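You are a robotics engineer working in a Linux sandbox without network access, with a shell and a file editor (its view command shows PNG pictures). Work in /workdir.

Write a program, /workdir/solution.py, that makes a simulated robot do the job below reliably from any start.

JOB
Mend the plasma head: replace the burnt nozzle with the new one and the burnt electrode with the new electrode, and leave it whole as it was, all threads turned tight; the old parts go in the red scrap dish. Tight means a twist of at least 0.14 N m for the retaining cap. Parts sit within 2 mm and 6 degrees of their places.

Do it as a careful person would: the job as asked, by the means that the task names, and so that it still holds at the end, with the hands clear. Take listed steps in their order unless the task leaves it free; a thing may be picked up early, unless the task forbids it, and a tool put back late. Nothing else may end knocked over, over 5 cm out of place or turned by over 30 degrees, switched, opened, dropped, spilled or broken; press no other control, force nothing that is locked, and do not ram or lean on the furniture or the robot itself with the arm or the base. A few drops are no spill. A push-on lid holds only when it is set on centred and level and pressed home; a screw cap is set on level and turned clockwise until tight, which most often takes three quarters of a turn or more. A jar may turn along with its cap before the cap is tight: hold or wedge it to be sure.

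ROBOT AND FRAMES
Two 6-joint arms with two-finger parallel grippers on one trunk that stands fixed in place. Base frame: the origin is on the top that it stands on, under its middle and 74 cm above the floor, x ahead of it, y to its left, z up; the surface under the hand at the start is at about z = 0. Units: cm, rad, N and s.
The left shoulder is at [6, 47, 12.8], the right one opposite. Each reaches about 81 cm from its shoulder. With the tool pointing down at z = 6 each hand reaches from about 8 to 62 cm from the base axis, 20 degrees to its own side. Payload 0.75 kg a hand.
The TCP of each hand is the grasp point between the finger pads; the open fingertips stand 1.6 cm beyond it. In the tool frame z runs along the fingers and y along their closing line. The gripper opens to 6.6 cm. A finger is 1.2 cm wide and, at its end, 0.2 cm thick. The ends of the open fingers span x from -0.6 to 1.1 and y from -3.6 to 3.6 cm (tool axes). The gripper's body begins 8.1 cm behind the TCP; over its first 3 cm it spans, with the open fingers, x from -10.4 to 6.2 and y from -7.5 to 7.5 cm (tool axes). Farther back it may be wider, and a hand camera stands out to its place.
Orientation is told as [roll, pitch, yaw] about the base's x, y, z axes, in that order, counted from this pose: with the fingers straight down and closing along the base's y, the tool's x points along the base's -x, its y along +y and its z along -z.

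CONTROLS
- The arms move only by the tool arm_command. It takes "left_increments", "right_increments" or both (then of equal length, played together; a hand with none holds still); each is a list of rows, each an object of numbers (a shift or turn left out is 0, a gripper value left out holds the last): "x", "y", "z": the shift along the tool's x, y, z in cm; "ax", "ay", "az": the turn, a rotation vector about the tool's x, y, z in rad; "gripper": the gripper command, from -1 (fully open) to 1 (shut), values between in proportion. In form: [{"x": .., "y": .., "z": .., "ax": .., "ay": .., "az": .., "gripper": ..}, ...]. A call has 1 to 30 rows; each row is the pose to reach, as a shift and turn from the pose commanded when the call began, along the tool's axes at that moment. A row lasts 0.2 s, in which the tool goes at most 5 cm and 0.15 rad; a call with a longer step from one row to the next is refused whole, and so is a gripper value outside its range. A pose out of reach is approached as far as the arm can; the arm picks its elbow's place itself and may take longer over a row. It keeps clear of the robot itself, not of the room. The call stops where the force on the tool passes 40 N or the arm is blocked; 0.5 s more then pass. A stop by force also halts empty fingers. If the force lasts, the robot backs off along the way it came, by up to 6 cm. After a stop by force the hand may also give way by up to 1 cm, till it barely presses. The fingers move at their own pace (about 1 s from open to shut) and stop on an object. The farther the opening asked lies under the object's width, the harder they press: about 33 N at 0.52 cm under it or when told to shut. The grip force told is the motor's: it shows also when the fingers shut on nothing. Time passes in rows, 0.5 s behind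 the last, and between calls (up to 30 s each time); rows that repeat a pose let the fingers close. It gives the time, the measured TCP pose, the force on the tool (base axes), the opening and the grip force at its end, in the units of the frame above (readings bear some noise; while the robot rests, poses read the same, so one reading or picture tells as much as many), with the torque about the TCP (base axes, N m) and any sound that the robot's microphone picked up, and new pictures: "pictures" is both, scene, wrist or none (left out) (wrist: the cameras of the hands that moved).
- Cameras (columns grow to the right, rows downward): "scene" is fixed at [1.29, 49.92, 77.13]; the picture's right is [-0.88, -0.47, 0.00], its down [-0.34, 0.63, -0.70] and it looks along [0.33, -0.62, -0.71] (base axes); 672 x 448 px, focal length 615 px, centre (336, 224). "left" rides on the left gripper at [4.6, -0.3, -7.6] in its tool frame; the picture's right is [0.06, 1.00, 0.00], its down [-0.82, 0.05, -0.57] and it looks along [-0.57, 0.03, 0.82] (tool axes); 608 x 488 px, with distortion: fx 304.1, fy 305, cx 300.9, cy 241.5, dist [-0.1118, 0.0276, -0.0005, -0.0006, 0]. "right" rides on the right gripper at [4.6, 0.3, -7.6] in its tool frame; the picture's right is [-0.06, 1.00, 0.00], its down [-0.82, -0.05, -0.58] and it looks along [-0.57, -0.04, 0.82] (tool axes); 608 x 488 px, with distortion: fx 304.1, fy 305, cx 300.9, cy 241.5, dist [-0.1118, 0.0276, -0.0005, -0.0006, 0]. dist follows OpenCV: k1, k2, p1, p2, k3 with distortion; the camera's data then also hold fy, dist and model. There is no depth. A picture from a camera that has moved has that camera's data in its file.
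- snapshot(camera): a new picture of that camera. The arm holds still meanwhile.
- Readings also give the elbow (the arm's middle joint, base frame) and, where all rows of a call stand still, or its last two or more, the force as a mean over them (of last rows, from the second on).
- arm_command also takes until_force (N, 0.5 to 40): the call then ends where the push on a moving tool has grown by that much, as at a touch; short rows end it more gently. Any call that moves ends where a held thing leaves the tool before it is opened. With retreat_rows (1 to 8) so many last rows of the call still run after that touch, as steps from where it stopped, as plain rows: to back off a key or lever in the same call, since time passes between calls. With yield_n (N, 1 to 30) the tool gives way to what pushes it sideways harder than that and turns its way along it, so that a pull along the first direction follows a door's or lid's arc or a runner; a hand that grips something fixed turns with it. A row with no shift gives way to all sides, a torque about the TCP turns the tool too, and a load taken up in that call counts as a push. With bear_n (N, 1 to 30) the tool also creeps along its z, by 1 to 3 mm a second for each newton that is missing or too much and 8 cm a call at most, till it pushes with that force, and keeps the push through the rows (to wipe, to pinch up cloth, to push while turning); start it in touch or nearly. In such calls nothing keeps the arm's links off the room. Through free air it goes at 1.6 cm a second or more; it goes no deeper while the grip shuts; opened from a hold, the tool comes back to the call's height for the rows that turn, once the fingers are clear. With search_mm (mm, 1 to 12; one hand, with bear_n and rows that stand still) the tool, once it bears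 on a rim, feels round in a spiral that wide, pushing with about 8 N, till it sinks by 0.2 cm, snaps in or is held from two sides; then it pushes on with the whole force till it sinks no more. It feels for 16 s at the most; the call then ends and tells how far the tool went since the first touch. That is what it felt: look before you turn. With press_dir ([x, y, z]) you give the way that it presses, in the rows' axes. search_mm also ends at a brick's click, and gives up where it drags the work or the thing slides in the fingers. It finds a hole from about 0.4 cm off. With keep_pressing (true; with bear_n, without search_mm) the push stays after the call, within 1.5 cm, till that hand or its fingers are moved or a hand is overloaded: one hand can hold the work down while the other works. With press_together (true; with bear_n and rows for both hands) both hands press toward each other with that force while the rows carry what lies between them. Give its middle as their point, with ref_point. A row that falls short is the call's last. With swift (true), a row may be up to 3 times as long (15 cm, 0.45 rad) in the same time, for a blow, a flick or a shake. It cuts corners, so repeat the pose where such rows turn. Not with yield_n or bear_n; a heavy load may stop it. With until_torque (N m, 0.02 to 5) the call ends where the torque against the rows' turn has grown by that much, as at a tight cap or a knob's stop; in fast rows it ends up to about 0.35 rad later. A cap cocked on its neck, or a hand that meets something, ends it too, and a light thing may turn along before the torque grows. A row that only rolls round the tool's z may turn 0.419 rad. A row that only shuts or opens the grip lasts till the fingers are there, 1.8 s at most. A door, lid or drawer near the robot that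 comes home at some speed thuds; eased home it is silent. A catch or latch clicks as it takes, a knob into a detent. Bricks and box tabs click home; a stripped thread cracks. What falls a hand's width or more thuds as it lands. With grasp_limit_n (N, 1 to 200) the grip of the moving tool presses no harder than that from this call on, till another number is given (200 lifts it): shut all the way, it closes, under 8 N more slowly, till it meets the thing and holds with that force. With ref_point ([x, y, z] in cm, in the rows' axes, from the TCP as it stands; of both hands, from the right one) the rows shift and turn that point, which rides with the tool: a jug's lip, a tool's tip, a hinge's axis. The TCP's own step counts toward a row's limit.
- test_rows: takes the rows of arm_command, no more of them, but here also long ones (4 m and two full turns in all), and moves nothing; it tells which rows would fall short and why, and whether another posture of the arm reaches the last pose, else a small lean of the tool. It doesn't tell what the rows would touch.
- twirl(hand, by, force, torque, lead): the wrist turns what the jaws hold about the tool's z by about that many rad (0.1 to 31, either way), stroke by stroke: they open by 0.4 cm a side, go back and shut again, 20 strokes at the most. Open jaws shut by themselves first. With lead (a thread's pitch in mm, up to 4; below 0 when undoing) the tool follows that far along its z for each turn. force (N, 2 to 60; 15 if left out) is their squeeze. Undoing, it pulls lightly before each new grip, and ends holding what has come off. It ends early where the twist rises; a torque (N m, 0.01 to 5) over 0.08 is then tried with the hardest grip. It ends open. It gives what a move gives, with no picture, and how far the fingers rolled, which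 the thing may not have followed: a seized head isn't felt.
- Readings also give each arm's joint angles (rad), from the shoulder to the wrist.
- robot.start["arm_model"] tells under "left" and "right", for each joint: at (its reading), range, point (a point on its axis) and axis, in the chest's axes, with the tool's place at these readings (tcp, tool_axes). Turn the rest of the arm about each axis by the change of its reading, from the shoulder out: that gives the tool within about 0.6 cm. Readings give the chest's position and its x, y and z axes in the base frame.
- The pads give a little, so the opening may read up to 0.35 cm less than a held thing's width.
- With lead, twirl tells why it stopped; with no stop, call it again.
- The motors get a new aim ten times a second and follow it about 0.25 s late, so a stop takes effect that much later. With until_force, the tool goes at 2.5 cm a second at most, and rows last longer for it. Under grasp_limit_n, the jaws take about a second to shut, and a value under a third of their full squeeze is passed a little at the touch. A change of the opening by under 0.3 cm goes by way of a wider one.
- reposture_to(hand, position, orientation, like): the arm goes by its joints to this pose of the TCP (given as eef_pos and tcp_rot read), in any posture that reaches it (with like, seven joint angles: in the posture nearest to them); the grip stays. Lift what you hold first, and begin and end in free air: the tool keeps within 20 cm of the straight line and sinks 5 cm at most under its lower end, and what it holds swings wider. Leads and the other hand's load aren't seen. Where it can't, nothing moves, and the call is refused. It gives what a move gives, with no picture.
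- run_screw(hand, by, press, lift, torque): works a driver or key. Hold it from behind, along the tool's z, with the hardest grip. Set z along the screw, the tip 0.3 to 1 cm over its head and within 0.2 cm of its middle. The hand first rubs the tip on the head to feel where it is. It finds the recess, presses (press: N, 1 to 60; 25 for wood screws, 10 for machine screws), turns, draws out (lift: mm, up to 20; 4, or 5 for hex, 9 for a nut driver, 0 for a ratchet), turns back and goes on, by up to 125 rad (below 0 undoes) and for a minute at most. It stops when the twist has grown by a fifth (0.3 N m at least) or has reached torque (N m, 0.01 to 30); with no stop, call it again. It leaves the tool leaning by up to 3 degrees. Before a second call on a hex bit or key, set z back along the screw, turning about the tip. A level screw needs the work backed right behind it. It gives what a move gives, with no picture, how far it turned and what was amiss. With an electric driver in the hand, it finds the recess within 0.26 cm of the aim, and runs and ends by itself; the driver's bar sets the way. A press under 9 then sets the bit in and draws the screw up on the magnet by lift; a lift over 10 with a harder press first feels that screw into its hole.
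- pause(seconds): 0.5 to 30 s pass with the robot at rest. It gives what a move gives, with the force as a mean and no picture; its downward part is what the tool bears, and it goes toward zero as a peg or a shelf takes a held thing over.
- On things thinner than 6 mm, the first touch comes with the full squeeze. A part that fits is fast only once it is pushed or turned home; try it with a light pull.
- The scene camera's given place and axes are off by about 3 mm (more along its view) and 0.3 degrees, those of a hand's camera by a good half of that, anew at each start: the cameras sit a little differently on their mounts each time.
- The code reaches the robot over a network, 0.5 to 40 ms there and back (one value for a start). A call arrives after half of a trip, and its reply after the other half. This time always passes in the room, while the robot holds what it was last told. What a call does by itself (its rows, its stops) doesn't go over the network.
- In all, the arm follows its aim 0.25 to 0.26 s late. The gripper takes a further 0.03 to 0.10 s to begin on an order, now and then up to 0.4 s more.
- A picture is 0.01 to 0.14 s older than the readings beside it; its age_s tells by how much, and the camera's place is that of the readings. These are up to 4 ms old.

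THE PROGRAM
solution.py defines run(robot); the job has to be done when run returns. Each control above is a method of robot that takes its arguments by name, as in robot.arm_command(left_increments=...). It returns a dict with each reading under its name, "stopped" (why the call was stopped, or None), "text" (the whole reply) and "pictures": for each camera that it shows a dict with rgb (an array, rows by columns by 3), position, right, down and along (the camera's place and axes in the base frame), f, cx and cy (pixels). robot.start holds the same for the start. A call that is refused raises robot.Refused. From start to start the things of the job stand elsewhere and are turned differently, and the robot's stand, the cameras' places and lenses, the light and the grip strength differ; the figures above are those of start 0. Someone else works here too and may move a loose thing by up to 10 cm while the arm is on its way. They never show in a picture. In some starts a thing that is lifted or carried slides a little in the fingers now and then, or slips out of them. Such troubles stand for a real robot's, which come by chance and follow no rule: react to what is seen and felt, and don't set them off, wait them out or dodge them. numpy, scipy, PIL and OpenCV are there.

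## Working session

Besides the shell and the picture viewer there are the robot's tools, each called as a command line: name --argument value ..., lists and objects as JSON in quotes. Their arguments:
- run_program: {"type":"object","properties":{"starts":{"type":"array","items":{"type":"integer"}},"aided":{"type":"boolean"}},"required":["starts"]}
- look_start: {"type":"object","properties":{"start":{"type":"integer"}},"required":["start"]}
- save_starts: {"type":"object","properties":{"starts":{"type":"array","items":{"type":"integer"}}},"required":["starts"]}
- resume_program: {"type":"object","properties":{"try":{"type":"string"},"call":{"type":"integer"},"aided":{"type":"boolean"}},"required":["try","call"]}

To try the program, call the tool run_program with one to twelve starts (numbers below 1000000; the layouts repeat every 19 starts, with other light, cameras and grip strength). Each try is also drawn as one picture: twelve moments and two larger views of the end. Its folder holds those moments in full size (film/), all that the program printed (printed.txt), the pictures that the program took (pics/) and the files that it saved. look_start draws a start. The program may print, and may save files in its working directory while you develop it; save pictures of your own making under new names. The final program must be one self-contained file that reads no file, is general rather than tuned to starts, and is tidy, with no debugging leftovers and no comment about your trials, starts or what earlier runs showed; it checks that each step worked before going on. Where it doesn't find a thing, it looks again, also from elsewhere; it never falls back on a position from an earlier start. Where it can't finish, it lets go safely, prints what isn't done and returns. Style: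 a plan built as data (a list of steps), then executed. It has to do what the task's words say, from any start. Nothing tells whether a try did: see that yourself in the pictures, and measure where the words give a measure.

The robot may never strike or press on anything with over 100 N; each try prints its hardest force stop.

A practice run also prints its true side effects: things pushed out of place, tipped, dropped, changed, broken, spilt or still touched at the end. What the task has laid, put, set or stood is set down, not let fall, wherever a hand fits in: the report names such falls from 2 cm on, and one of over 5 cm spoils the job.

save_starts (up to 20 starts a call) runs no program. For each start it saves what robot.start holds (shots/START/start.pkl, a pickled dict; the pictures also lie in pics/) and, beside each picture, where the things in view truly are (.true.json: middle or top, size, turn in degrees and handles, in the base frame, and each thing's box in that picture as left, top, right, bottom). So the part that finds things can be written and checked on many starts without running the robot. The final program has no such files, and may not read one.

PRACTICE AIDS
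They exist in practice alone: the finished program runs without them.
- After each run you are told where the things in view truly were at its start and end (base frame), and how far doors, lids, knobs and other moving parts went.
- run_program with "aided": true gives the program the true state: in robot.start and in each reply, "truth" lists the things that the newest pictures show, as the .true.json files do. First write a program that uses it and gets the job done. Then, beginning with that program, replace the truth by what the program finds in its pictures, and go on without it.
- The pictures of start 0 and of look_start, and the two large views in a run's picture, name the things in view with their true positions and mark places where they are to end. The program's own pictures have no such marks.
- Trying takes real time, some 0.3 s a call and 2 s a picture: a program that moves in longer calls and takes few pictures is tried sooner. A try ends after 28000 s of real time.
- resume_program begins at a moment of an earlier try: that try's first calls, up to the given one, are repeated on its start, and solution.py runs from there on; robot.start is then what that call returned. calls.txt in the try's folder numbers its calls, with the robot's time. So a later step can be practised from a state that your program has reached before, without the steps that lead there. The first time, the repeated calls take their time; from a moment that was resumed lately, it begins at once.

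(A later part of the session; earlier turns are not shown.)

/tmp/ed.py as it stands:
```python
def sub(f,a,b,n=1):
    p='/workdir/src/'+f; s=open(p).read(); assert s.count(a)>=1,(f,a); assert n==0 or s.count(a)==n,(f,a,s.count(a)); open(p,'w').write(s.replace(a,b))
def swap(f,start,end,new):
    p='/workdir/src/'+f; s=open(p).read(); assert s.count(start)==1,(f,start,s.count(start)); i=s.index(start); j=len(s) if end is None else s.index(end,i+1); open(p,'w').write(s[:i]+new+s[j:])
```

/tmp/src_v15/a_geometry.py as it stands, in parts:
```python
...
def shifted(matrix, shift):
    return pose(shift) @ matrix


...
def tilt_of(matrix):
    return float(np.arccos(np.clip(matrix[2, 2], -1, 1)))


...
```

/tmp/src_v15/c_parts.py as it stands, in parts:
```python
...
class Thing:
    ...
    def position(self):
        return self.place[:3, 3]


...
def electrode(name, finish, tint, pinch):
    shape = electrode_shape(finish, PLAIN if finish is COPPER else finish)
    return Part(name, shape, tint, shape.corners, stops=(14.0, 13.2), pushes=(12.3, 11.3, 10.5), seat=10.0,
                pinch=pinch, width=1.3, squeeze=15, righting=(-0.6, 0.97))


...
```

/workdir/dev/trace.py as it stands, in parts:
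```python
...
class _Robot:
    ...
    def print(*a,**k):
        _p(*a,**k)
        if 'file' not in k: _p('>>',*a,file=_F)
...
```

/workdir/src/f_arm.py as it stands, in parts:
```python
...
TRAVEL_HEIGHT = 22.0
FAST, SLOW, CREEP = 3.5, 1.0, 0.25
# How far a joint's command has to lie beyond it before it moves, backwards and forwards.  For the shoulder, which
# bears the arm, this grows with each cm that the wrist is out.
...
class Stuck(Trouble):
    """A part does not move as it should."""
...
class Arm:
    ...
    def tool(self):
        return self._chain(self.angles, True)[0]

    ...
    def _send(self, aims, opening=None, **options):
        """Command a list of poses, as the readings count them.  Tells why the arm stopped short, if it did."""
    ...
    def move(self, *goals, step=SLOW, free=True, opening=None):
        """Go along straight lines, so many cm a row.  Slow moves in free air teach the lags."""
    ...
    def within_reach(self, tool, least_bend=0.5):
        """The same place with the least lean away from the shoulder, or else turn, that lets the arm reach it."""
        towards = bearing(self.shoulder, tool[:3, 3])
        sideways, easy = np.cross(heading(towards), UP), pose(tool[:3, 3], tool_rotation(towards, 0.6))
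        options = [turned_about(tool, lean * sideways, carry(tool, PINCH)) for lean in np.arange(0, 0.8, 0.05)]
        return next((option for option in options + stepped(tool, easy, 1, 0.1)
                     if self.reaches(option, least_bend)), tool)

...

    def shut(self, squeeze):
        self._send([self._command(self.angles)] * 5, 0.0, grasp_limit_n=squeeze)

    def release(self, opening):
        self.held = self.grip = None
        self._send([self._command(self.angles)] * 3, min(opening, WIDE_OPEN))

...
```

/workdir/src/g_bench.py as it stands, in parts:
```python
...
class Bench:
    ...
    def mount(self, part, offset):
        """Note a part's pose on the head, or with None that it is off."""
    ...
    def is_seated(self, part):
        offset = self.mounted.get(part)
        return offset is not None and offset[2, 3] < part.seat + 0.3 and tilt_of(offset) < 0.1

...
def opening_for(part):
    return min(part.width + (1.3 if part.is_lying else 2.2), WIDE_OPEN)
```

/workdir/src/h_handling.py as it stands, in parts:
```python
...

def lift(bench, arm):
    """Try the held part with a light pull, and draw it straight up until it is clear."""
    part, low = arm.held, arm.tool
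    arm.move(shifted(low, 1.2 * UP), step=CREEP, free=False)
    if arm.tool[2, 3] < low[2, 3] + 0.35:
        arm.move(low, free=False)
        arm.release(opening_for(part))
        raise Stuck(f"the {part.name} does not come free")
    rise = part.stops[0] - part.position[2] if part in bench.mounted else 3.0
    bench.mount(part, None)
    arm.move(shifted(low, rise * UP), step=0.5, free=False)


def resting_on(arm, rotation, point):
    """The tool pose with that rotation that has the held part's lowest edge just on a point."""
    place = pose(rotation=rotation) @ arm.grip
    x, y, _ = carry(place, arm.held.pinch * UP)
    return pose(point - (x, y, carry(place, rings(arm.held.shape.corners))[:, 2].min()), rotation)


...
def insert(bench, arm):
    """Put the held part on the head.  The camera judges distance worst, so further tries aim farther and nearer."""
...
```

```bash
cd /workdir && cat src/a_geometry.py src/b_shapes.py src/d_vision.py src/e_finding.py; cat dev/trace.py dev/ring.py; ls runs runs/019_start24 runs/019_start24/pics
```

```text
"""Mend the plasma head: new electrode and nozzle in, burnt ones in the scrap dish, cap tight.

Units are cm, rad and N.  Poses are 4 x 4 matrices in the base frame.  The arms' readings are only
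roughly true, so every fine move is worked out from a model of the part fitted to a fresh picture.
"""
from collections import namedtuple
from contextlib import suppress
from itertools import islice, product

import cv2
import numpy as np
from scipy.spatial.transform import Rotation

UP = np.array([0.0, 0.0, 1.0])
TOOL_DOWN = np.diag([-1.0, 1.0, -1.0])


# ------------------------------------------------------------------------------------------ geometry

def pose(position=(0, 0, 0), rotation=None):
    matrix = np.eye(4)
    matrix[:3, 3] = position
    if rotation is not None:
        matrix[:3, :3] = rotation
    return matrix


def turn(vector):
    return cv2.Rodrigues(np.array(vector, float))[0]


def turn_of(rotation):
    return Rotation.from_matrix(rotation).as_rotvec()


def squared(axes):
    """The nearest true rotation to axes that were given in rounded numbers."""
    return Rotation.from_matrix(axes).as_matrix()


def inverse(matrix):
    return pose(-matrix[:3, :3].T @ matrix[:3, 3], matrix[:3, :3].T)


def carry(matrix, points):
    return np.asarray(points, float) @ matrix[:3, :3].T + matrix[:3, 3]


def unit(vectors):
    vectors = np.asarray(vectors, float)
    return vectors / np.maximum(np.linalg.norm(vectors, axis=-1, keepdims=True), 1e-12)


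def shifted(matrix, shift):
    return pose(shift) @ matrix


def turned_about(matrix, vector, pivot):
    rotation = turn(vector)
    return pose(pivot - rotation @ pivot, rotation) @ matrix


def angle_between(start, end):
    return float(np.linalg.norm(turn_of(end[:3, :3] @ start[:3, :3].T)))


def between(start, end, share):
    """The pose that share of the way along the straight move from start to end."""
    rotation = turn(share * turn_of(end[:3, :3] @ start[:3, :3].T)) @ start[:3, :3]
    return pose(start[:3, 3] + share * (end[:3, 3] - start[:3, 3]), rotation)


def stepped(start, end, longest, widest):
    """The straight move from start to end in equal steps of no more than that length and angle."""
    length = np.linalg.norm(end[:3, 3] - start[:3, 3])
    count = int(np.ceil(max(length / longest, angle_between(start, end) / widest, 1e-3)))
    return [between(start, end, (index + 1) / count) for index in range(count)]


def turn_onto(source, target):
    """The smallest rotation vector that takes one direction to another."""
    axis = np.cross(source, target)
    return unit(axis) * np.arctan2(np.linalg.norm(axis), np.dot(source, target))


def heading(yaw):
    return np.array([np.cos(yaw), np.sin(yaw), 0.0])


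def bearing(start, end):
    return float(np.arctan2(end[1] - start[1], end[0] - start[0]))


def wrapped(angle):
    return (angle + np.pi) % (2 * np.pi) - np.pi


def tool_rotation(yaw, lean):
    """Fingers down, then leaning so that their tips point towards the heading yaw."""
    return turn(yaw * UP) @ turn([0, -lean, 0]) @ TOOL_DOWN


def tilt_of(matrix):
    return float(np.arccos(np.clip(matrix[2, 2], -1, 1)))


def apart(a, b):
    return float(np.hypot(a[0] - b[0], a[1] - b[1]))


# -------------------------------------------------------------------------------------------- shapes

# Each finish is the mix of red, green, blue and orange in which it stands out from what lies around it.
# Orange is the lesser of two mixes, of which one fades towards yellow and the other towards red.
PLAIN = np.zeros(4)
WHITE = np.array([1.0, 1.0, 1.0, 0.0]) / 3
DARK = -WHITE
BRASS = np.array([0.0, 1.0, -1.0, 0.0])
COPPER = np.array([0.0, 0.0, 0.0, 1.0])
RED = np.array([1.0, -1.0, 0.0, 0.0])
SLATE = np.array([-1.3, -0.9, 1.7, 0.0])
ORANGE_MIXES = np.array([[1.4, -1.4, 0.0], [0.2, 2.1, -2.3]])
NARROWEST_BAND = 0.008

Edges = namedtuple("Edges", "points along inward finish")


def joined(parts):
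    return Edges(*(np.concatenate(field) for field in zip(*parts)))


class Lathe:
    """A turned part. The profile lists (radius, height, finish of the face that follows), going up
    the outside and down the bore."""

    def __init__(self, *profile, spacing=0.14):
        self.corners = np.array([corner[:2] for corner in profile], float)
        self.finishes = [corner[2] for corner in profile]
        self.spacing = spacing
        self.height = self.corners[:, 1].max()
        self.radius = self.corners[:, 0].max()
        self.section = np.zeros((int(self.height * 50) + 3, int(self.radius * 50) + 3), np.uint8)
        mirrored = np.round(self.corners * 50).astype(np.int32)
        cv2.fillPoly(self.section, [mirrored], 1)
        self.section = cv2.erode(self.section, np.ones((5, 5), np.uint8))

    def holds(self, points):
        rows = np.clip(np.round(points[..., 2] * 50), -1, len(self.section) - 1).astype(int)
        columns = np.minimum(np.hypot(points[..., 0], points[..., 1]) * 50 + 0.5, self.section.shape[1] - 1)
        return self.section[rows, columns.astype(int)] > 0

    def edges(self, eye):
        faces = unit(np.roll(self.corners, -1, axis=0) - self.corners)
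        found = []
        for index in range(len(self.corners)):
            found += [self._rim(index, faces, eye), self._flanks(index, faces, eye)]
        return joined(part for part in found if part)

    def _rim(self, index, faces, eye):
        radius, height = self.corners[index]
        before, after = self.finishes[index - 1], self.finishes[index]
        if radius < 0.05 or not (before.any() or after.any()):
            return None
        angles = np.linspace(0, 2 * np.pi, max(12, int(2 * np.pi * radius / self.spacing)), endpoint=False)
        outward = np.stack([np.cos(angles), np.sin(angles), 0 * angles], axis=1)
        points = radius * outward + height * UP
        sight = unit(eye - points)
        (ar, az), (br, bz) = faces[index - 1], faces[index]
        sees_before = np.sum((az * outward - ar * UP) * sight, axis=1) > 0
        sees_after = np.sum((bz * outward - br * UP) * sight, axis=1) > 0
        both = sees_before & sees_after
        finish = np.where(both[:, None], after - before, np.where(sees_after[:, None], after, before))
        inward = np.where(sees_after[:, None], br * outward + bz * UP, -ar * outward - az * UP)
        convex = ar * bz - az * br > 0
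        keep = (both | (convex & (sees_before | sees_after))) & finish.any(axis=1)
        along = np.cross(UP, outward)
        across = unit(np.cross(along, sight)) / np.linalg.norm(eye - points, axis=1)[:, None]
        for face in filter(self._is_band, (index - 1, index)):
            dr, dz = self.corners[face + 1] - self.corners[face]
            keep &= np.abs(np.sum((dr * outward + dz * UP) * across, axis=1)) > NARROWEST_BAND
        return Edges(points[keep], along[keep], inward[keep], finish[keep])

    def _is_band(self, face):
        finishes = self.finishes[face - 1:face + 2]
        return len(finishes) == 3 and (finishes[0] == finishes[2]).all() and (finishes[0] != finishes[1]).any()

    def _flanks(self, index, faces, eye):
        (radius, height), (dr, dz) = self.corners[index], faces[index]
        length = np.linalg.norm(self.corners[(index + 1) % len(self.corners)] - self.corners[index])
        if dz < 0.2 or length < 0.3 or not self.finishes[index].any():
            return None
        cosine = (radius + dr / dz * (eye[2] - height)) / max(np.hypot(eye[0], eye[1]), 1e-6)
        if abs(cosine) > 0.97:
            return None
        steps = np.arange(0.1, length - 0.05, self.spacing)[:, None]
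        ones = np.ones_like(steps)
        sides = []
        for sign in (-1, 1):
            outward = heading(np.arctan2(eye[1], eye[0]) + sign * np.arccos(cosine))
            along = dr * outward + dz * UP
            sides.append(Edges(radius * outward + height * UP + steps * along, ones * along,
                               ones * (dr * UP - dz * outward), ones * self.finishes[index]))
        return joined(sides)


class Prism:
    """A convex solid between two polygons, of which only the outline is looked for."""

    def __init__(self, bottom, top, finish=PLAIN, spacing=0.35):
        bottom, top = np.array(bottom, float), np.array(top, float)
        count = len(bottom)
        self.middle = (bottom.mean(axis=0) + top.mean(axis=0)) / 2
        following = np.roll(np.arange(count), -1)
        normals = np.vstack([np.cross(bottom[following] - bottom, top - bottom),
                             np.cross(bottom[1] - bottom[0], bottom[2] - bottom[0]),
                             np.cross(top[1] - top[0], top[2] - top[0])])
        anchors = np.vstack([bottom, bottom[:1], top[:1]])
        self.normals = unit(normals) * np.sign(np.sum(normals * (anchors - self.middle), axis=1))[:, None]
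        self.offsets = np.sum(self.normals * anchors, axis=1)
        self.seams = []
        for i, j in enumerate(following):
            self.seams += [(bottom[i], bottom[j], i, count), (top[i], top[j], i, count + 1),
                           (bottom[j], top[j], i, j)]
        self.finish, self.spacing = finish, spacing

    def holds(self, points):
        return (points @ self.normals.T < self.offsets - 0.04).all(axis=-1)

    def edges(self, eye):
        facing = self.normals @ eye > self.offsets
        return joined(segment(a, b, self.middle, self.finish, self.spacing)
                      for a, b, one, other in self.seams if facing[one] != facing[other])


class Decal:
    """A flat patch of another finish."""

    def __init__(self, corners, finish, spacing=0.25):
        corners = np.array(corners, float)
        self.outline = joined(segment(a, b, corners.mean(axis=0), finish, spacing)
                              for a, b in zip(corners, np.roll(corners, -1, axis=0)))

    def holds(self, points):
        return np.zeros(points.shape[:-1], bool)

    def edges(self, eye):
        return self.outline


class Group:
    def __init__(self, *members):
        self.members = [member if isinstance(member, tuple) else (member, np.eye(4)) for member in members]

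    def holds(self, points):
        return np.any([shape.holds(carry(inverse(place), points)) for shape, place in self.members], axis=0)

    def edges(self, eye):
        return joined(placed(shape.edges(carry(inverse(place), eye)), place) for shape, place in self.members)


def placed(edges, place):
    rotation = place[:3, :3].T
    return Edges(carry(place, edges.points), edges.along @ rotation, edges.inward @ rotation, edges.finish)


def segment(start, end, inside, finish, spacing):
    count = max(1, int(np.linalg.norm(end - start) / spacing)) if finish.any() else 0
    points = start + (end - start) * ((np.arange(count) + 1) / (count + 1))[:, None]
    ones = np.ones((count, 1))
    return Edges(points, ones * unit(end - start), unit(inside - points), ones * finish)


def rectangle(x0, x1, y0, y1, z):
    return [(x0, y0, z), (x1, y0, z), (x1, y1, z), (x0, y1, z)]


def box(half_x, half_y, z0, z1, finish=PLAIN):
    return Prism(rectangle(-half_x, half_x, -half_y, half_y, z0),
                 rectangle(-half_x, half_x, -half_y, half_y, z1), finish)


# -------------------------------------------------------------------------------------------- vision

class View:
    """One picture with its camera."""

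    def __init__(self, picture):
        rgb = np.asarray(picture["rgb"])[..., :3].astype(np.float32)
        axes = np.array([picture["right"], picture["down"], picture["along"]], float).T
        self.camera = pose(picture["position"], squared(axes))
        self.focal = np.array([picture["f"], picture.get("fy", picture["f"])], float)
        self.centre = np.array([picture["cx"], picture["cy"]], float)
        self.lens = np.array(picture.get("dist", np.zeros(5)), float)
        self.size = np.array(rgb.shape[1::-1])
        rgb = cv2.GaussianBlur(rgb * (170 / self._grey(rgb)), (0, 0), 0.7)
        self.colours = np.dstack([rgb, (rgb @ ORANGE_MIXES.T).min(axis=2)]).astype(np.float32)
        self.smooth = cv2.GaussianBlur(self.colours, (0, 0), 1.5)
        self.hsv = cv2.cvtColor(rgb / 255, cv2.COLOR_RGB2HSV)

    @staticmethod
    def _grey(rgb):
        pixels = rgb[::4, ::4].reshape(-1, 3) + 1
        top, low = pixels.max(axis=1), pixels.min(axis=1)
        pale = (low > 0.72 * top) & (top < 250) & (top > 0.6 * np.percentile(top, 90))
        return np.median(pixels[pale] if pale.sum() > 50 else pixels, axis=0)

    def project(self, points):
        local = carry(inverse(self.camera), points)
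        depth = np.maximum(local[..., 2], 0.5)
        x, y = np.clip(local[..., 0] / depth, -2, 2), np.clip(local[..., 1] / depth, -2, 2)
        k1, k2, p1, p2, k3 = self.lens
        r2 = x * x + y * y
        radial = 1 + r2 * (k1 + r2 * (k2 + r2 * k3))
        return np.stack([x * radial + 2 * p1 * x * y + p2 * (r2 + 2 * x * x),
                         y * radial + 2 * p2 * x * y + p1 * (r2 + 2 * y * y)], axis=-1) * self.focal + self.centre

    def rays(self, pixels):
        flat = (np.asarray(pixels, float).reshape(-1, 1, 2) - self.centre) / self.focal
        flat = cv2.undistortPoints(flat, np.eye(3), self.lens).reshape(-1, 2)
        return unit(np.c_[flat, np.ones(len(flat))] @ self.camera[:3, :3].T)

    def on_level(self, pixels, height):
        rays, eye = self.rays(pixels), self.camera[:3, 3]
        return eye + rays * ((height - eye[2]) / np.minimum(rays[:, 2], -1e-3))[:, None]

    def scale_at(self, point):
        """Pixels to the cm."""
        return self.focal[0] / max(carry(inverse(self.camera), point)[2], 1.0)

    def shows(self, pixels, margin=3):
        return ((pixels > margin) & (pixels < self.size - 1 - margin)).all(axis=-1)

    def sample(self, pixels, image=None):
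        return cv2.remap(self.colours if image is None else image, pixels.astype(np.float32), None,
                         cv2.INTER_LINEAR, borderMode=cv2.BORDER_REPLICATE)


STEPS_FROM_POINT = np.r_[0.12, 0.25, 0.4, 0.6, np.arange(0.85, 14, 0.4)]
STEPS_FROM_EYE = np.arange(3, 12, 0.5)
Marks = namedtuple("Marks", "pixels normals finish slopes")


class Fit(namedtuple("Fit", "place count total")):
    """A fitted pose, with how many of the marks that should show lie on edges."""

    @property
    def share(self):
        return self.count / max(self.total, 1)

    @property
    def merit(self):
        return self.count - 0.7 * (self.total - self.count)


def hidden(points, eye, obstacles):
    reach = np.linalg.norm(eye - points, axis=1)[:, None]
    steps = np.c_[np.minimum(STEPS_FROM_POINT, reach - 1.0), np.maximum(reach - STEPS_FROM_EYE, 1.0)]
    path = points[:, None] + unit(eye - points)[:, None] * steps[..., None]
    blocked = np.zeros(len(points), bool)
    for shape, place in obstacles:
        blocked |= shape.holds(carry(inverse(place), path)).any(axis=1)
    return blocked


def marks_of(view, shape, place, pivot, obstacles):
    """Where the shape's edges should show, and how they move with a shift and a turn about the pivot."""
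< truncated lines 367-376 >
...ne]
    slopes = np.einsum("ni,nij->nj", normals, moves)
    return Marks(pixels, normals, edges.finish, np.c_[slopes, np.cross(edges.points - pivot, slopes)])


def edge_offsets(view, marks, width):
    """For each mark, the offset along its normal to the likeliest edge, and that edge's weight."""
    steps = np.arange(-np.ceil(2.5 * width) - 2, np.ceil(2.5 * width) + 2.1, 0.5)
    along = marks.normals[:, ::-1] * [-1, 1]
    line = marks.pixels[:, None] + marks.normals[:, None] * steps[:, None]
    colours = sum(view.sample(line + side * along[:, None]) for side in (-1, 0, 1)) / 3
    profile = np.einsum("nsc,nc->ns", colours, marks.finish)
    rise = (profile[:, 3:] - profile[:, :-3]) / 1.5
    left, middle, right = rise[:, :-2], rise[:, 1:-1], rise[:, 2:]
    where = steps[2:-3] + 0.25 + 0.25 * (left - right) / np.minimum(left - 2 * middle + right, -1e-6)
    strength = np.where((middle >= left) & (middle > right), np.clip((middle - 2) / 10, 0, None), 0)
    score = np.sqrt(strength) * np.exp(-0.5 * np.minimum((where / width) ** 2, 60))
    rows, best = np.arange(len(score)), score.argmax(axis=1)
    weight = np.minimum(strength[rows, best], 1)
    return np.where(weight > 0, where[rows, best], 0), weight


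def best_shifts(view, marks, span, count):
    """The shifts in the picture, within the span, that lay most marks on edges, each with its score."""
    smooth = view.smooth
    pick = slice(None, None, max(1, len(marks.pixels) // 150))
    pixels, normals, finish = marks.pixels[pick], marks.normals[pick], marks.finish[pick]
    steps = np.arange(-span, span + 1, 2.0)
    grid = np.stack(np.meshgrid(steps, steps), axis=-1).reshape(-1, 2)
    spots = pixels[:, None] + grid
    rise = view.sample(spots + 1.5 * normals[:, None], smooth) - view.sample(spots - 1.5 * normals[:, None], smooth)
    score = np.tanh(np.einsum("nsc,nc->ns", rise, finish) / 20).clip(-0.2, 1).mean(axis=0)
    score *= 1 - 0.15 * np.sum(grid ** 2, axis=1) / span ** 2
    table = score.reshape(len(steps), -1).astype(np.float32)
    peaks = np.flatnonzero(table >= cv2.dilate(table, np.ones((5, 5), np.uint8)))
    return [(score[peak], grid[peak]) for peak in peaks[np.argsort(-score[peaks])[:count]]]


def shortlist(view, shape, guesses, obstacles, slack, count):
    """The guesses whose outlines best meet edges once shifted by up to the slack, each with that span in pixels."""
    trials = []
    for guess in guesses:
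        marks = marks_of(view, shape, guess, guess[:3, 3], obstacles)
        if len(marks.pixels) > 20:
            span = min(4 + slack * view.scale_at(guess[:3, 3]), 50)
            trials.append((best_shifts(view, marks, span, 1)[0][0], guess, span))
    return [trial[1:] for trial in sorted(trials, key=lambda trial: -trial[0])[:count]]


def refine(shape, start, guess, sights, pivot, information, widths):
    """Pull a shape onto the edges in the pictures, held back towards the guess by the information."""
    place = start
    for width in widths:
        centre = carry(place @ inverse(guess), pivot)
        rows = []
        for view, obstacles in sights:
            marks = marks_of(view, shape, place, centre, obstacles)
            if len(marks.pixels):
                rows.append((marks.slopes, *edge_offsets(view, marks, width)))
        if not rows:
            return Fit(guess, 0, 0)
        slopes, offsets, weights = (np.concatenate(column) for column in zip(*rows))
        so_far = np.r_[centre - pivot, turn_of(place[:3, :3] @ guess[:3, :3].T)]
        step = np.zeros(6)
        for scale in (1.2 * width, 0.7 * width, 0.5 * width):
            trust = weights / (1 + ((offsets - slopes @ step) / scale) ** 2) ** 2 / (1.5 * width) ** 2
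            normal = slopes.T @ (slopes * trust[:, None]) + information
            step = np.linalg.solve(normal, slopes.T @ (trust * offsets) - information @ so_far)
        place = shifted(turned_about(place, step[3:], centre), step[:3])
    agreeing = (np.abs(offsets - slopes @ step) < 1.0) & (weights > 0.15)
    return Fit(place, int(agreeing.sum()), len(agreeing))


def fit(shape, guess, sights, pivot, spread, span=0, frame=np.eye(3)):
    """Fit a shape to pictures, each given with the obstacles that may hide it.  The spread tells how far
    the guess may be off, as three shifts and three turns about the pivot, along the axes of the frame."""
    axes = np.kron(np.eye(2), frame)
    information = axes @ np.diag(1 / np.square(spread)) @ axes.T
    starts = [guess]
    view, obstacles = sights[0]
    marks = marks_of(view, shape, guess, pivot, obstacles)
    if span and len(marks.pixels) > 10:
        normal = marks.slopes.T @ marks.slopes + 10 * information
        steps = [np.linalg.solve(normal, marks.slopes.T @ (marks.normals @ shift))
                 for _, shift in best_shifts(view, marks, span, 3)]
        starts = [shifted(turned_about(guess, step[3:], pivot), step[:3]) for step in steps]
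        starts.insert(1, guess)
    best = None
    for start in starts:
        result = refine(shape, start, guess, sights, pivot, information, (5, 4, 3, 2, 1.4, 1, 1))
        if best is None or result.merit > best.merit:
            best = result
        if best.share > 0.7:
            break
    return best


# ------------------------------------------------------------------------------------------- finding

BENCH_X, BENCH_Y = (0.0, 50.0), (-48.0, 48.0)
LEAST_SHARE, SURE_SHARE = 0.45, 0.7


def on_bench(point):
    return BENCH_X[0] < point[0] < BENCH_X[1] and BENCH_Y[0] < point[1] < BENCH_Y[1]


def convincing(found, least_count=40):
    return found.share > LEAST_SHARE and found.count > least_count


def blobs(view, tint):
    """The middle and the area, in pixels, of each region of that tint."""
    hue, saturation, value = np.moveaxis(view.hsv, 2, 0)
    mask = (((hue - tint.hues[0]) % 360 < tint.hues[1] - tint.hues[0]) & (saturation > tint.saturation)
            & (value > tint.values[0]) & (value < tint.values[1]))
    mask = cv2.morphologyEx(mask.astype(np.uint8), cv2.MORPH_CLOSE, np.ones((3, 3), np.uint8))
    _, _, stats, middles = cv2.connectedComponentsWithStats(mask)
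    return [(middle, area) for middle, area in zip(middles[1:], stats[1:, cv2.CC_STAT_AREA]) if area >= 10]


def guesses(view, thing, ground):
    """The poses in which the thing would make one of the blobs.  The ground tells the height of what is under it."""
    for pixel, area in blobs(view, thing.tint):
        for rest in thing.rests:
            middle = carry(rest, thing.patch.mean(axis=0))
            spot = view.on_level(pixel, middle[2] + ground(view.on_level(pixel, middle[2])[0]))[0]
            if on_bench(spot):
                guess = shifted(rest, spot - middle)
                outline = cv2.convexHull(view.project(carry(guess, thing.patch)).astype(np.float32))
                fill = area / max(cv2.contourArea(outline), 1.0)
                if thing.least_fill < fill < 1.6:
                    yield guess


def search(view, thing, obstacles=(), ground=lambda point: 0.0):
    """The fits of a thing anywhere in a picture, the best first."""
    spread = [thing.slack, thing.slack, 0.4, 0.02, 0.02, 0.2]
    trials = shortlist(view, thing.shape, guesses(view, thing, ground), (), thing.slack, 8)
    fits = [fit(thing.shape, guess, [(view, obstacles)], guess[:3, 3], spread, span) for guess, span in trials]
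    return sorted(filter(convincing, fits), key=lambda found: -found.merit)


def room_map(view, points):
    """For a grid of points on the bench, 1 cm apart, how far the nearest thing or hidden place is."""
    pixels = view.project(points)
    _, saturation, value = np.moveaxis(view.sample(pixels, view.hsv), 2, 0)
    plain = view.shows(pixels) & (saturation < 0.14)
    level = np.median(value[plain]) if plain.any() else 1.0
    plain &= (value > 0.62 * level) & (value < 1.25 * level)
    return cv2.distanceTransform(np.pad(plain, 1).astype(np.uint8), cv2.DIST_L2, 5)[1:-1, 1:-1]




# ---- dev tracing (not part of the final program)
import pickle as _pk, sys as _sys, time as _time, traceback as _tb, os as _os
_run, _fit, _plan = run, fit, make_plan
_LOG=[]; _F=None; _ST={'truth':{},'clock':0,'n':0}
np.set_printoptions(suppress=True,linewidth=250,precision=2)
def _changed(n,t):
    v=(t['centre'],t['tilt'],t.get('turn') if n.startswith('plasma') else 0); old=_ST.get(n); _ST[n]=v; return v!=old
def _w(*a): print(*a,file=_F); _F.flush()
def _who(depth=2,n=4):
    f=_sys._getframe(depth); out=[]
    while f and len(out)<n:
        if f.f_code.co_name not in('_send','<lambda>','run','_run','call','<listcomp>','act'): out.append(f.f_code.co_name)
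        f=f.f_back
    return '<'.join(out)
class _Robot:
    def __init__(s,r): s._r=r; s.start=r.start; s.Refused=r.Refused
    def __getattr__(s,name):
        def call(**k):
            o=getattr(s._r,name)(**k); _ST['n']+=1
            _LOG.append((name,k,{a:b for a,b in o.items() if a!='pictures'}))
            _ST['clock']=o.get('clock',_ST['clock'])
            if name=='arm_command':
                h='left' if 'left_increments' in k else 'right'
                extra=[l for l in o['text'].split('\n') if not l.startswith(('clock','left','right','chest'))]
                _w('%3d t%.0f %s n%d'%(_ST['n'],o['clock'],h[0],len(k[h+'_increments'])),_who(),np.array(o[h+'_eef_pos']),'F',o[h+'_wrist_force'],'Tz',o[h+'_ft_torque'][2],'w',o[h+'_gripper_width'],*extra)
            elif name=='snapshot':
                _ST['truth']={t['name']:t for t in o.get('truth',[]) if 'centre' in t}
                _w('%3d snapshot'%_ST['n'],k['camera'],' '.join('%s%s/%s'%(''.join(x[0] for x in n.split()),t['centre'],t['tilt']) for n,t in _ST['truth'].items() if n.startswith(('new','burnt','ret','swirl','plasma')) and _changed(n,t)).replace(', ',','))
            return o
        return call
def fit(shape,guess,sights,pivot,spread,span=0,frame=np.eye(3)):
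    r=_fit(shape,guess,sights,pivot,spread,span,frame); who=_who(2,3).replace('_fit_bare_head<','')
    if 'search' not in who and ('fitted' not in who or 'see_mounted' in who or 'rough' in who):
        _w('      fit',who,'%.2f/%d'%(r.share,r.count),'at',r.place[:3,3],'tilt %.1f'%np.degrees(tilt_of(r.place)),'moved',carry(r.place@inverse(guess),pivot)-pivot)
        v,ob=sights[0]; _ST.setdefault('fits',[]).append((_ST['n'],who,marks_of(v,shape,r.place,pivot,ob).pixels.astype(np.float32),r.place,v.camera))
    return r
_see_held=Bench.see_held
def _sh(self,arm,view):
    t=_time.process_time(); g0=arm.grip; ok=_see_held(self,arm,view); part=arm.held; ob=self.obstacles(part,arm)
    m=marks_of(view,part.shape,part.place,part.position,ob); off,w=edge_offsets(view,m,1) if len(m.pixels) else (np.zeros(1),np.zeros(1))
    tr=_ST['truth'].get(part.name); th=_ST['truth'].get('plasma head'); c=carry(part.place,part.shape.height/2*UP)
    _w('      held',ok,'%.2f/%d'%(np.mean((abs(off)<1)&(w>.15)),len(off)),'foot-head',part.position-self.head.position,'tilt %.1f'%np.degrees(tilt_of(part.place)),'slid',inverse(arm.grip)[:3,:3]@(PINCH-arm.grip[:3,3]),
       *(('ERR',c-self.head.position-np.array(tr['centre'])+np.array(th['centre'])*[1,1,0],tr['tilt']) if tr and th else ()),'%.1fs'%(_time.process_time()-t))
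    _ST.setdefault('fits',[]).append((_ST['n'],'see_held<'+_who(2,1),m.pixels.astype(np.float32),part.place,view.camera,arm.tool,g0,arm.opening,self.head.place))
    return ok
Bench.see_held=_sh
_see_mounted=Bench.see_mounted
def _sm(self,arm,part,view,**k):
    ok=_see_mounted(self,arm,part,view,**k); o=self.mounted.get(part); who=_who(2,2)
    _w('      mounted' if who.startswith('sight') else '   seated',part.name,ok,o[:3,3],'tilt %.1f'%np.degrees(tilt_of(o)),who); return ok
Bench.see_mounted=_sm
_spot=Bench.spot
def _sp(self,view,thing,arm=None):
    t=_time.process_time(); r=_spot(self,view,thing,arm); tr=_ST['truth'].get(thing.name)
    if len(thing.rests)==25 or r is None:
        _w('      spot',thing.name,*(('%.2f/%d'%(r.share,r.count),'middle',carry(r.place,getattr(thing.shape,'height',0)/2*UP),'axis',r.place[:3,2]) if r else ('none',)),'TRUE',tr and (tr['centre'],tr['tilt'],tr.get('yaw')),'%.1fs'%(_time.process_time()-t))
    if r: _ST.setdefault('fits',[]).append((_ST['n'],'spot',marks_of(view,thing.shape,r.place,r.place[:3,3],self.obstacles(thing,arm)).pixels.astype(np.float32),r.place,view.camera))
    return r
Bench.spot=_sp
def make_plan(bench):
    _ST['bench']=bench
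    def wrap(step):
        def act(*a):
            _w('==',step.what); return step.action(*a)
        return step._replace(action=act)
    return [wrap(s) for s in _plan(bench)]
def run(robot):
    global _F, print
    _F=open('trace.txt','w'); _p=print
    def print(*a,**k):
        _p(*a,**k)
        if 'file' not in k: _p('>>',*a,file=_F)
    t=_time.time()
    try: _run(_Robot(robot))
    except Exception: _w(_tb.format_exc()); print(_tb.format_exc()[-700:])
    finally:
        _Robot(robot).snapshot(camera='scene')
        _pk.dump((robot.start,_LOG,_ST.get('fits')),open('log.pkl','wb')); _w('wall',_time.time()-t,'cpu',_time.process_time())
import sys,os; sys.path.insert(0,'/workdir/dev')
from L import *
import re
for name in sorted(os.path.basename(p) for pat in sys.argv[1:] for p in glob.glob('/workdir/runs/'+pat+'_*')):
    if not os.path.exists(f'/workdir/runs/{name}/log.pkl'): continue
    r=Run(name); tr=open(f'/workdir/runs/{name}/trace.txt').read(); ev=[]; low=[]
    for n in range(1,len(r.log)+1):
        T=r.truth(n); s=T.get('swirl ring'); m=re.search(r'^ *%d t\d+ \w n\d+ (\w+<\w+<\w+).* w (\S+)'%n,tr,re.M)
        if s and m and (s['tilt']>2 or s['centre'][2]>11.5): ev.append((n,m[1],s['tilt'],s['centre'][2]))
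        if m and m[1]=='release<let_go<insert' and float(m[2])<3.8:
            e=r.truth(n-1).get('new electrode'); low.append(e and round(e['centre'][2]-2.3,1))
    print(name[4:]+str(low),*ev[:3],end='; ')
runs:
002_start0
003_start0
004_start0
005_start0
006_start0
007_start0
008_start18
008_start2
008_start4
009_start0
009_start12
009_start4
010_start0
010_start3
011_start0
011_start12
011_start4
012_start1
012_start10
012_start2
012_start3
012_start4
012_start5
012_start6
012_start7
012_start8
012_start9
013_start1
013_start10
013_start11
013_start13
013_start14
013_start15
013_start16
013_start17
013_start18
013_start19
013_start20
013_start4
014_start10
014_start13
014_start15
014_start21
014_start22
014_start23
014_start24
014_start25
014_start26
014_start27
014_start28
014_start4
015_start0
015_start13
015_start2
015_start9
016_start10
016_start13
016_start15
016_start21
016_start22
016_start23
016_start24
016_start25
016_start26
016_start27
016_start28
016_start4
017_start15
017_start24
017_start26
017_start29
017_start30
017_start31
017_start32
017_start33
017_start34
017_start35
017_start36
017_start37
018_start31
019_start24

runs/019_start24:
calls.txt
film
film.png
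pics
printed.txt
solution.py

runs/019_start24/pics:
140_left.json
140_left.png
146_left.json
146_left.png
```

View /workdir/runs/019_start24/pics/140_left.png

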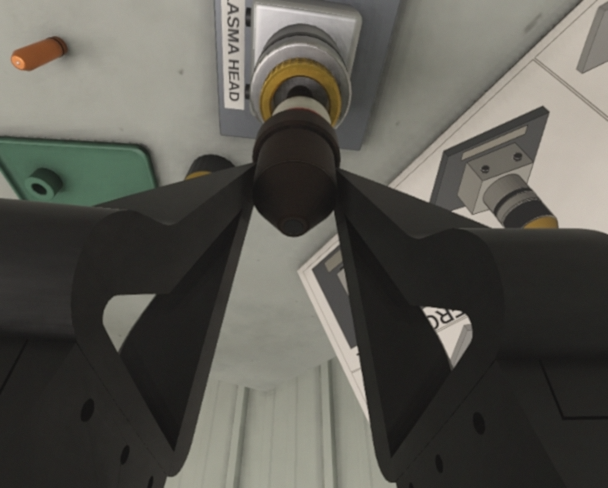

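View /workdir/runs/019_start24/pics/146_left.png

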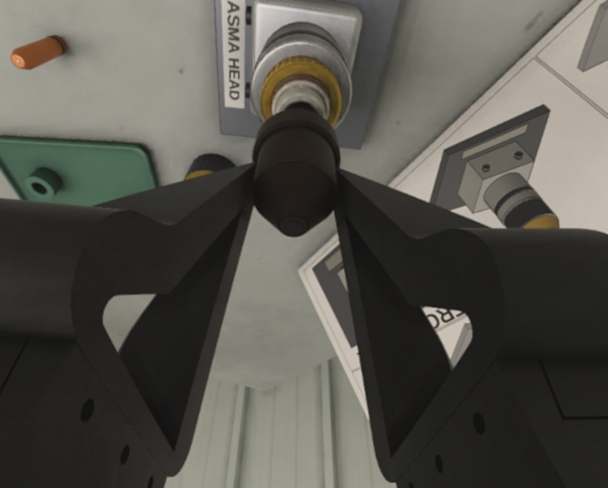

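```bash
cd /workdir && cat runs/019_start24/printed.txt | head -40; cat runs/019_start24/solution.py | head -50; sed -n '/burnt nozzle in the dish/,/burnt electrode in the dish/p' runs/016_start24/trace.txt | cut -c1-220 | head -60
```

```text
snap None None ('swirl ring', [35.6, -0.6, 14.3], 5) ('burnt nozzle', [35.5, -0.5, 17.3], 1) ('burnt electrode', [35.7, -0.6, 12.3], 2)
pause 183.1 [35.93, -1.02, 18.33] ('swirl ring', [35.6, -0.6, 14.3], 5) ('burnt nozzle', [35.5, -0.6, 17.3], 1) ('burnt electrode', [35.7, -0.6, 12.3], 2)
pause 184.6 [35.94, -1.04, 18.34] ('swirl ring', [35.6, -0.6, 11.4], 0) ('burnt nozzle', [35.5, -0.6, 17.3], 1) ('burnt electrode', [35.6, -0.6, 12.3], 0)
pause 187.2 [35.94, -1.06, 18.36] ('swirl ring', [35.6, -0.6, 11.4], 0) ('burnt nozzle', [35.5, -0.6, 17.3], 1) ('burnt electrode', [35.6, -0.6, 12.3], 0)
pause 191.7 [35.92, -1.06, 18.35] ('swirl ring', [35.6, -0.6, 11.4], 0) ('burnt nozzle', [35.5, -0.6, 17.3], 1) ('burnt electrode', [35.6, -0.6, 12.3], 0)
snap None None ('swirl ring', [35.6, -0.6, 11.4], 0) ('burnt nozzle', [35.5, -0.6, 17.3], 1) ('burnt electrode', [35.6, -0.6, 12.3], 0)
Traceback (most recent call last):
  File "solution.py", line 9, in run
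    tell(robot.arm_command(left_increments=[{'az':0.3},{'az':-0.3},{'az':0}]),'twist')
         ~~~~~~~~~~~~~~~~~^^^^^^^^^^^^^^^^^^^^^^^^^^^^^^^^^^^^^^^^^^^^^^^^^^^
Refused: row 2 steps farther than a row can; nothing moved
def run(robot):
    def tell(o,w):
        T={t['name']:t for t in o.get('truth',[]) if 'centre' in t}
        print(w,o.get('clock'),o.get('left_eef_pos'),*[(n,T[n]['centre'],T[n]['tilt']) for n in ('swirl ring','burnt nozzle','burnt electrode') if n in T])
    tell(robot.snapshot(camera='left'),'snap')
    for s in (0.5,1,2,4):
        tell(robot.pause(seconds=s),'pause')
    tell(robot.snapshot(camera='left'),'snap')
    tell(robot.arm_command(left_increments=[{'az':0.3},{'az':-0.3},{'az':0}]),'twist')
    tell(robot.snapshot(camera='left'),'snap')
    tell(robot.arm_command(left_increments=[{'z':-1},{'z':0}]),'bob')
    tell(robot.snapshot(camera='left'),'snap')
== put the burnt nozzle in the dish
100 t167 r n12 move<travel<go_home<make_way [ 31.86 -44.99  26.01] F [5.3, 0.9, 1.2] Tz -0.04 w 6.58
101 t171 l n18 move<travel<approach<pick_up [35.59 -1.28 19.89] F [11.9, -20.3, 6.4] Tz 0.01 w 4.67
102 snapshot left 
      fit see_head<sight 0.77/309 at [35.9  -0.81 -0.03] tilt 0.1 moved [ 0.39  0.23 -0.03]
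      fit see_head<sight 0.81/200 at [35.88 -0.8  -0.  ] tilt 0.3 moved [0.04 0.01 0.03]
      fit fitted<see_mounted 0.72/108 at [35.95 -0.81 11.87] tilt 0.4 moved [-0.03 -0.01 -0.03]
      mounted burnt nozzle True [-0.02 -0.02 11.87] tilt 0.4 sight<approach
103 t173 l n2 move<settle<close_in<pick_up [35.9  -1.04 18.15] F [8.1, -13.3, 2.8] Tz 0.05 w 4.67
104 snapshot left 
      fit see_head<sight 0.85/217 at [35.99 -0.79 -0.03] tilt 0.2 moved [-0.03 -0.   -0.03]
      fit fitted<see_mounted 0.74/111 at [35.93 -0.81 11.89] tilt 0.2 moved [0.   0.01 0.02]
      mounted burnt nozzle True [-0.02 -0.02 11.89] tilt 0.2 sight<close_in
105 t174 l n3 move<settle<close_in<pick_up [36.06 -0.88 15.33] F [10.6, -18.5, 5.0] Tz 0.01 w 4.67
106 snapshot left 
      fit see_head<sight 0.85/222 at [35.91 -0.8   0.01] tilt 0.1 moved [-0.05 -0.01  0.01]
      fit fitted<see_mounted 0.78/129 at [35.88 -0.82 11.94] tilt 0.5 moved [-0.    0.02  0.05]
      mounted burnt nozzle True [-0.01 -0.02 11.94] tilt 0.5 sight<close_in
107 t175 l n1 move<settle<close_in<pick_up [35.97 -0.63 14.78] F [1.9, -1.2, 3.4] Tz 0.01 w 4.67
108 t176 l n1 move<settle<close_in<pick_up [35.81 -0.84 14.57] F [-8.6, 17.1, -4.7] Tz -0.08 w 4.67
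109 t176 l n1 move<settle<close_in<pick_up [35.98 -0.96 14.79] F [6.1, -12.2, 0.9] Tz 0.02 w 4.67
110 t177 l n1 move<settle<close_in<pick_up [35.92 -1.03 14.95] F [5.2, -8.7, 1.0] Tz 0.04 w 4.67
111 t179 l n5 shut<shut_on<grasp<pick_up [35.93 -1.04 14.97] F [5.1, -8.2, 3.3] Tz 0.06 w 2.46
112 t180 l n4 move<lift<pick_up<fetch [35.83 -0.94 15.6 ] F [-9.3, 15.5, -6.6] Tz 0.0 w 2.46
113 t182 l n7 move<lift<pick_up<fetch [35.92 -0.98 18.32] F [-10.5, 18.7, -8.7] Tz -0.02 w 2.46
114 t186 l n15 move<travel<bring<scrap [26.75 17.34 14.37] F [0.9, -1.5, 3.9] Tz 0.01 w 2.46
115 snapshot left bn[26.1,17.5,13.3]/1 be[35.6,-0.6,12.3]/0
      fit see_loose<scrap 0.91/62 at [25.73 19.16 -0.1 ] tilt 0.2 moved [ 0. -0. -0.]
116 t190 l n13 move<travel<bring<scrap [27.63 16.87  7.42] F [1.7, -1.8, 4.0] Tz 0.04 w 2.46
117 snapshot left bn[27.2,17.1,6.3]/1
      fit see_loose<scrap 0.83/49 at [25.57 19.15 -0.04] tilt 0.2 moved [-0.16 -0.01  0.05]
118 t191 l n4 move<settle<set_down<scrap [27.34 16.49  4.42] F [1.4, -2.0, 3.7] Tz -0.03 w 2.46
119 t192 l n2 move<set_down<scrap<carry_out [27.45 16.35  3.91] F [1.3, -1.5, 4.7] Tz 0.0 w 2.46
120 t193 l n2 move<set_down<scrap<carry_out [27.4  16.45  3.54] F [1.2, -2.7, 4.8] Tz 0.07 w 2.46
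121 t194 l n1 move<set_down<scrap<carry_out [27.46 16.3   3.5 ] F [0.8, 1.0, 9.4] Tz 0.01 w 2.46
122 t195 l n3 move<set_down<scrap<carry_out [27.53 16.15  3.36] F [0.9, -2.4, 11.7] Tz 0.1 w 2.46
123 t196 l n3 release<let_go<set_down<scrap [27.46 16.18  3.13] F [-0.7, 3.5, -2.9] Tz -0.02 w 4.65
124 t198 l n5 move<let_go<set_down<scrap [27.37 16.26  7.34] F [-0.1, 1.6, -6.9] Tz -0.07 w 4.65
125 snapshot left bn[27.2,16.5,2.4]/0
      fit see_loose<scrap 0.56/85 at [27.45 16.36  0.27] tilt 0.4 moved [ 0.03  0.07 -0.06]
== put the burnt electrode in the dish
```

```bash
cd /workdir && grep -h "seated" runs/01[4-7]_*/trace.txt | grep fit_part | python3 -c "
import sys,re,collections
import numpy as np
d=collections.defaultdict(list)
for l in sys.stdin:
    m=re.match(r'\s*seated (.*) (True|False) \[(.*)\] tilt (\S+)',l)
    d[m[1],m[2]].append([*map(float,m[3].split()),float(m[4])])
for k,v in d.items():
    v=np.array(v); print(k,len(v),np.sort(v[:,2]).round(2),np.sort(v[:,3])[-5:])
"; cat /tmp/ed.py
```

```text
('new electrode', 'True') 33 [ 9.8   9.85  9.85  9.91  9.92  9.92  9.97  9.99  9.99 10.   10.03 10.04
 10.05 10.05 10.07 10.08 10.1  10.11 10.11 10.13 10.14 10.14 10.14 10.15
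 10.15 10.16 10.16 10.16 10.19 10.22 10.22 10.23 10.23] [0.9 1.  1.  1.3 1.5]
('new nozzle', 'True') 33 [11.6  11.61 11.68 11.71 11.75 11.76 11.84 11.84 11.84 11.84 11.86 11.86
 11.86 11.89 11.89 11.9  11.9  11.9  11.91 11.91 11.91 11.91 11.92 11.92
 11.92 11.93 11.94 11.96 11.96 11.98 12.   12.   12.  ] [1.4 1.8 2.1 2.2 2.2]
('retaining cap', 'True') 31 [10.47 10.48 10.5  10.5  10.5  10.5  10.5  10.51 10.51 10.51 10.51 10.51
 10.52 10.52 10.52 10.52 10.53 10.53 10.53 10.53 10.53 10.54 10.54 10.55
 10.55 10.55 10.55 10.56 10.56 10.57 10.62] [0.5 0.5 0.6 0.6 0.6]
('new electrode', 'False') 1 [10.] [0.]
def sub(f,a,b,n=1):
    p='/workdir/src/'+f; s=open(p).read(); assert s.count(a)>=1,(f,a); assert n==0 or s.count(a)==n,(f,a,s.count(a)); open(p,'w').write(s.replace(a,b))
def swap(f,start,end,new):
    p='/workdir/src/'+f; s=open(p).read(); assert s.count(start)==1,(f,start,s.count(start)); i=s.index(start); j=len(s) if end is None else s.index(end,i+1); open(p,'w').write(s[:i]+new+s[j:])
```

```bash
cd /workdir && cp -r src /tmp/src_v16 && python3 - <<'E'
import sys; sys.path.insert(0,'/tmp')
from ed import *
sub('c_parts.py','pushes=(12.3, 11.3, 10.5)','pushes=(12.3, 11.4, 10.8)')
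sub('g_bench.py','return offset is not None and offset[2, 3] < part.seat + 0.3 and tilt_of(offset) < 0.1',
 'return offset is not None and abs(offset[2, 3] - part.seat) < 0.4 and tilt_of(offset) < 0.1')
sub('f_arm.py','''    def shut(self, squeeze):''','''    def rest(self, seconds):
        self._send([self.aim] * round(seconds / ROW_TIME))

    def shut(self, squeeze):''')
sub('f_arm.py','FAST, SLOW, CREEP = 3.5, 1.0, 0.25\n','ROW_TIME = 0.2\nFAST, SLOW, CREEP = 3.5, 1.0, 0.25\n')
swap('h_handling.py','def lift(bench, arm):','def resting_on','''def lift(bench, arm):
    """Try the held part with a light pull, and draw it straight up until it is clear.  Over the head it goes
    slowly, so that whatever clings to it slides back into place."""
    part, low = arm.held, arm.tool
    arm.move(shifted(low, 1.2 * UP), step=CREEP, free=False)
    if arm.tool[2, 3] < low[2, 3] + 0.35:
        arm.move(low, free=False)
        arm.release(opening_for(part))
        raise Stuck(f"the {part.name} does not come free")
    if part not in bench.mounted:
        return arm.move(shifted(low, 3 * UP), step=0.5, free=False)
    clear = shifted(low, (part.stops[0] - part.position[2]) * UP)
    bench.mount(part, None)
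    arm.move(clear, step=0.5, free=False)
    arm.rest(3)
    return arm.move(arm.within_reach(shifted(clear, 2 * UP)), step=CREEP, free=False)


''')
E
dev/build.sh
```

```text
1841 solution.py
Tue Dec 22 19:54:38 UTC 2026
```

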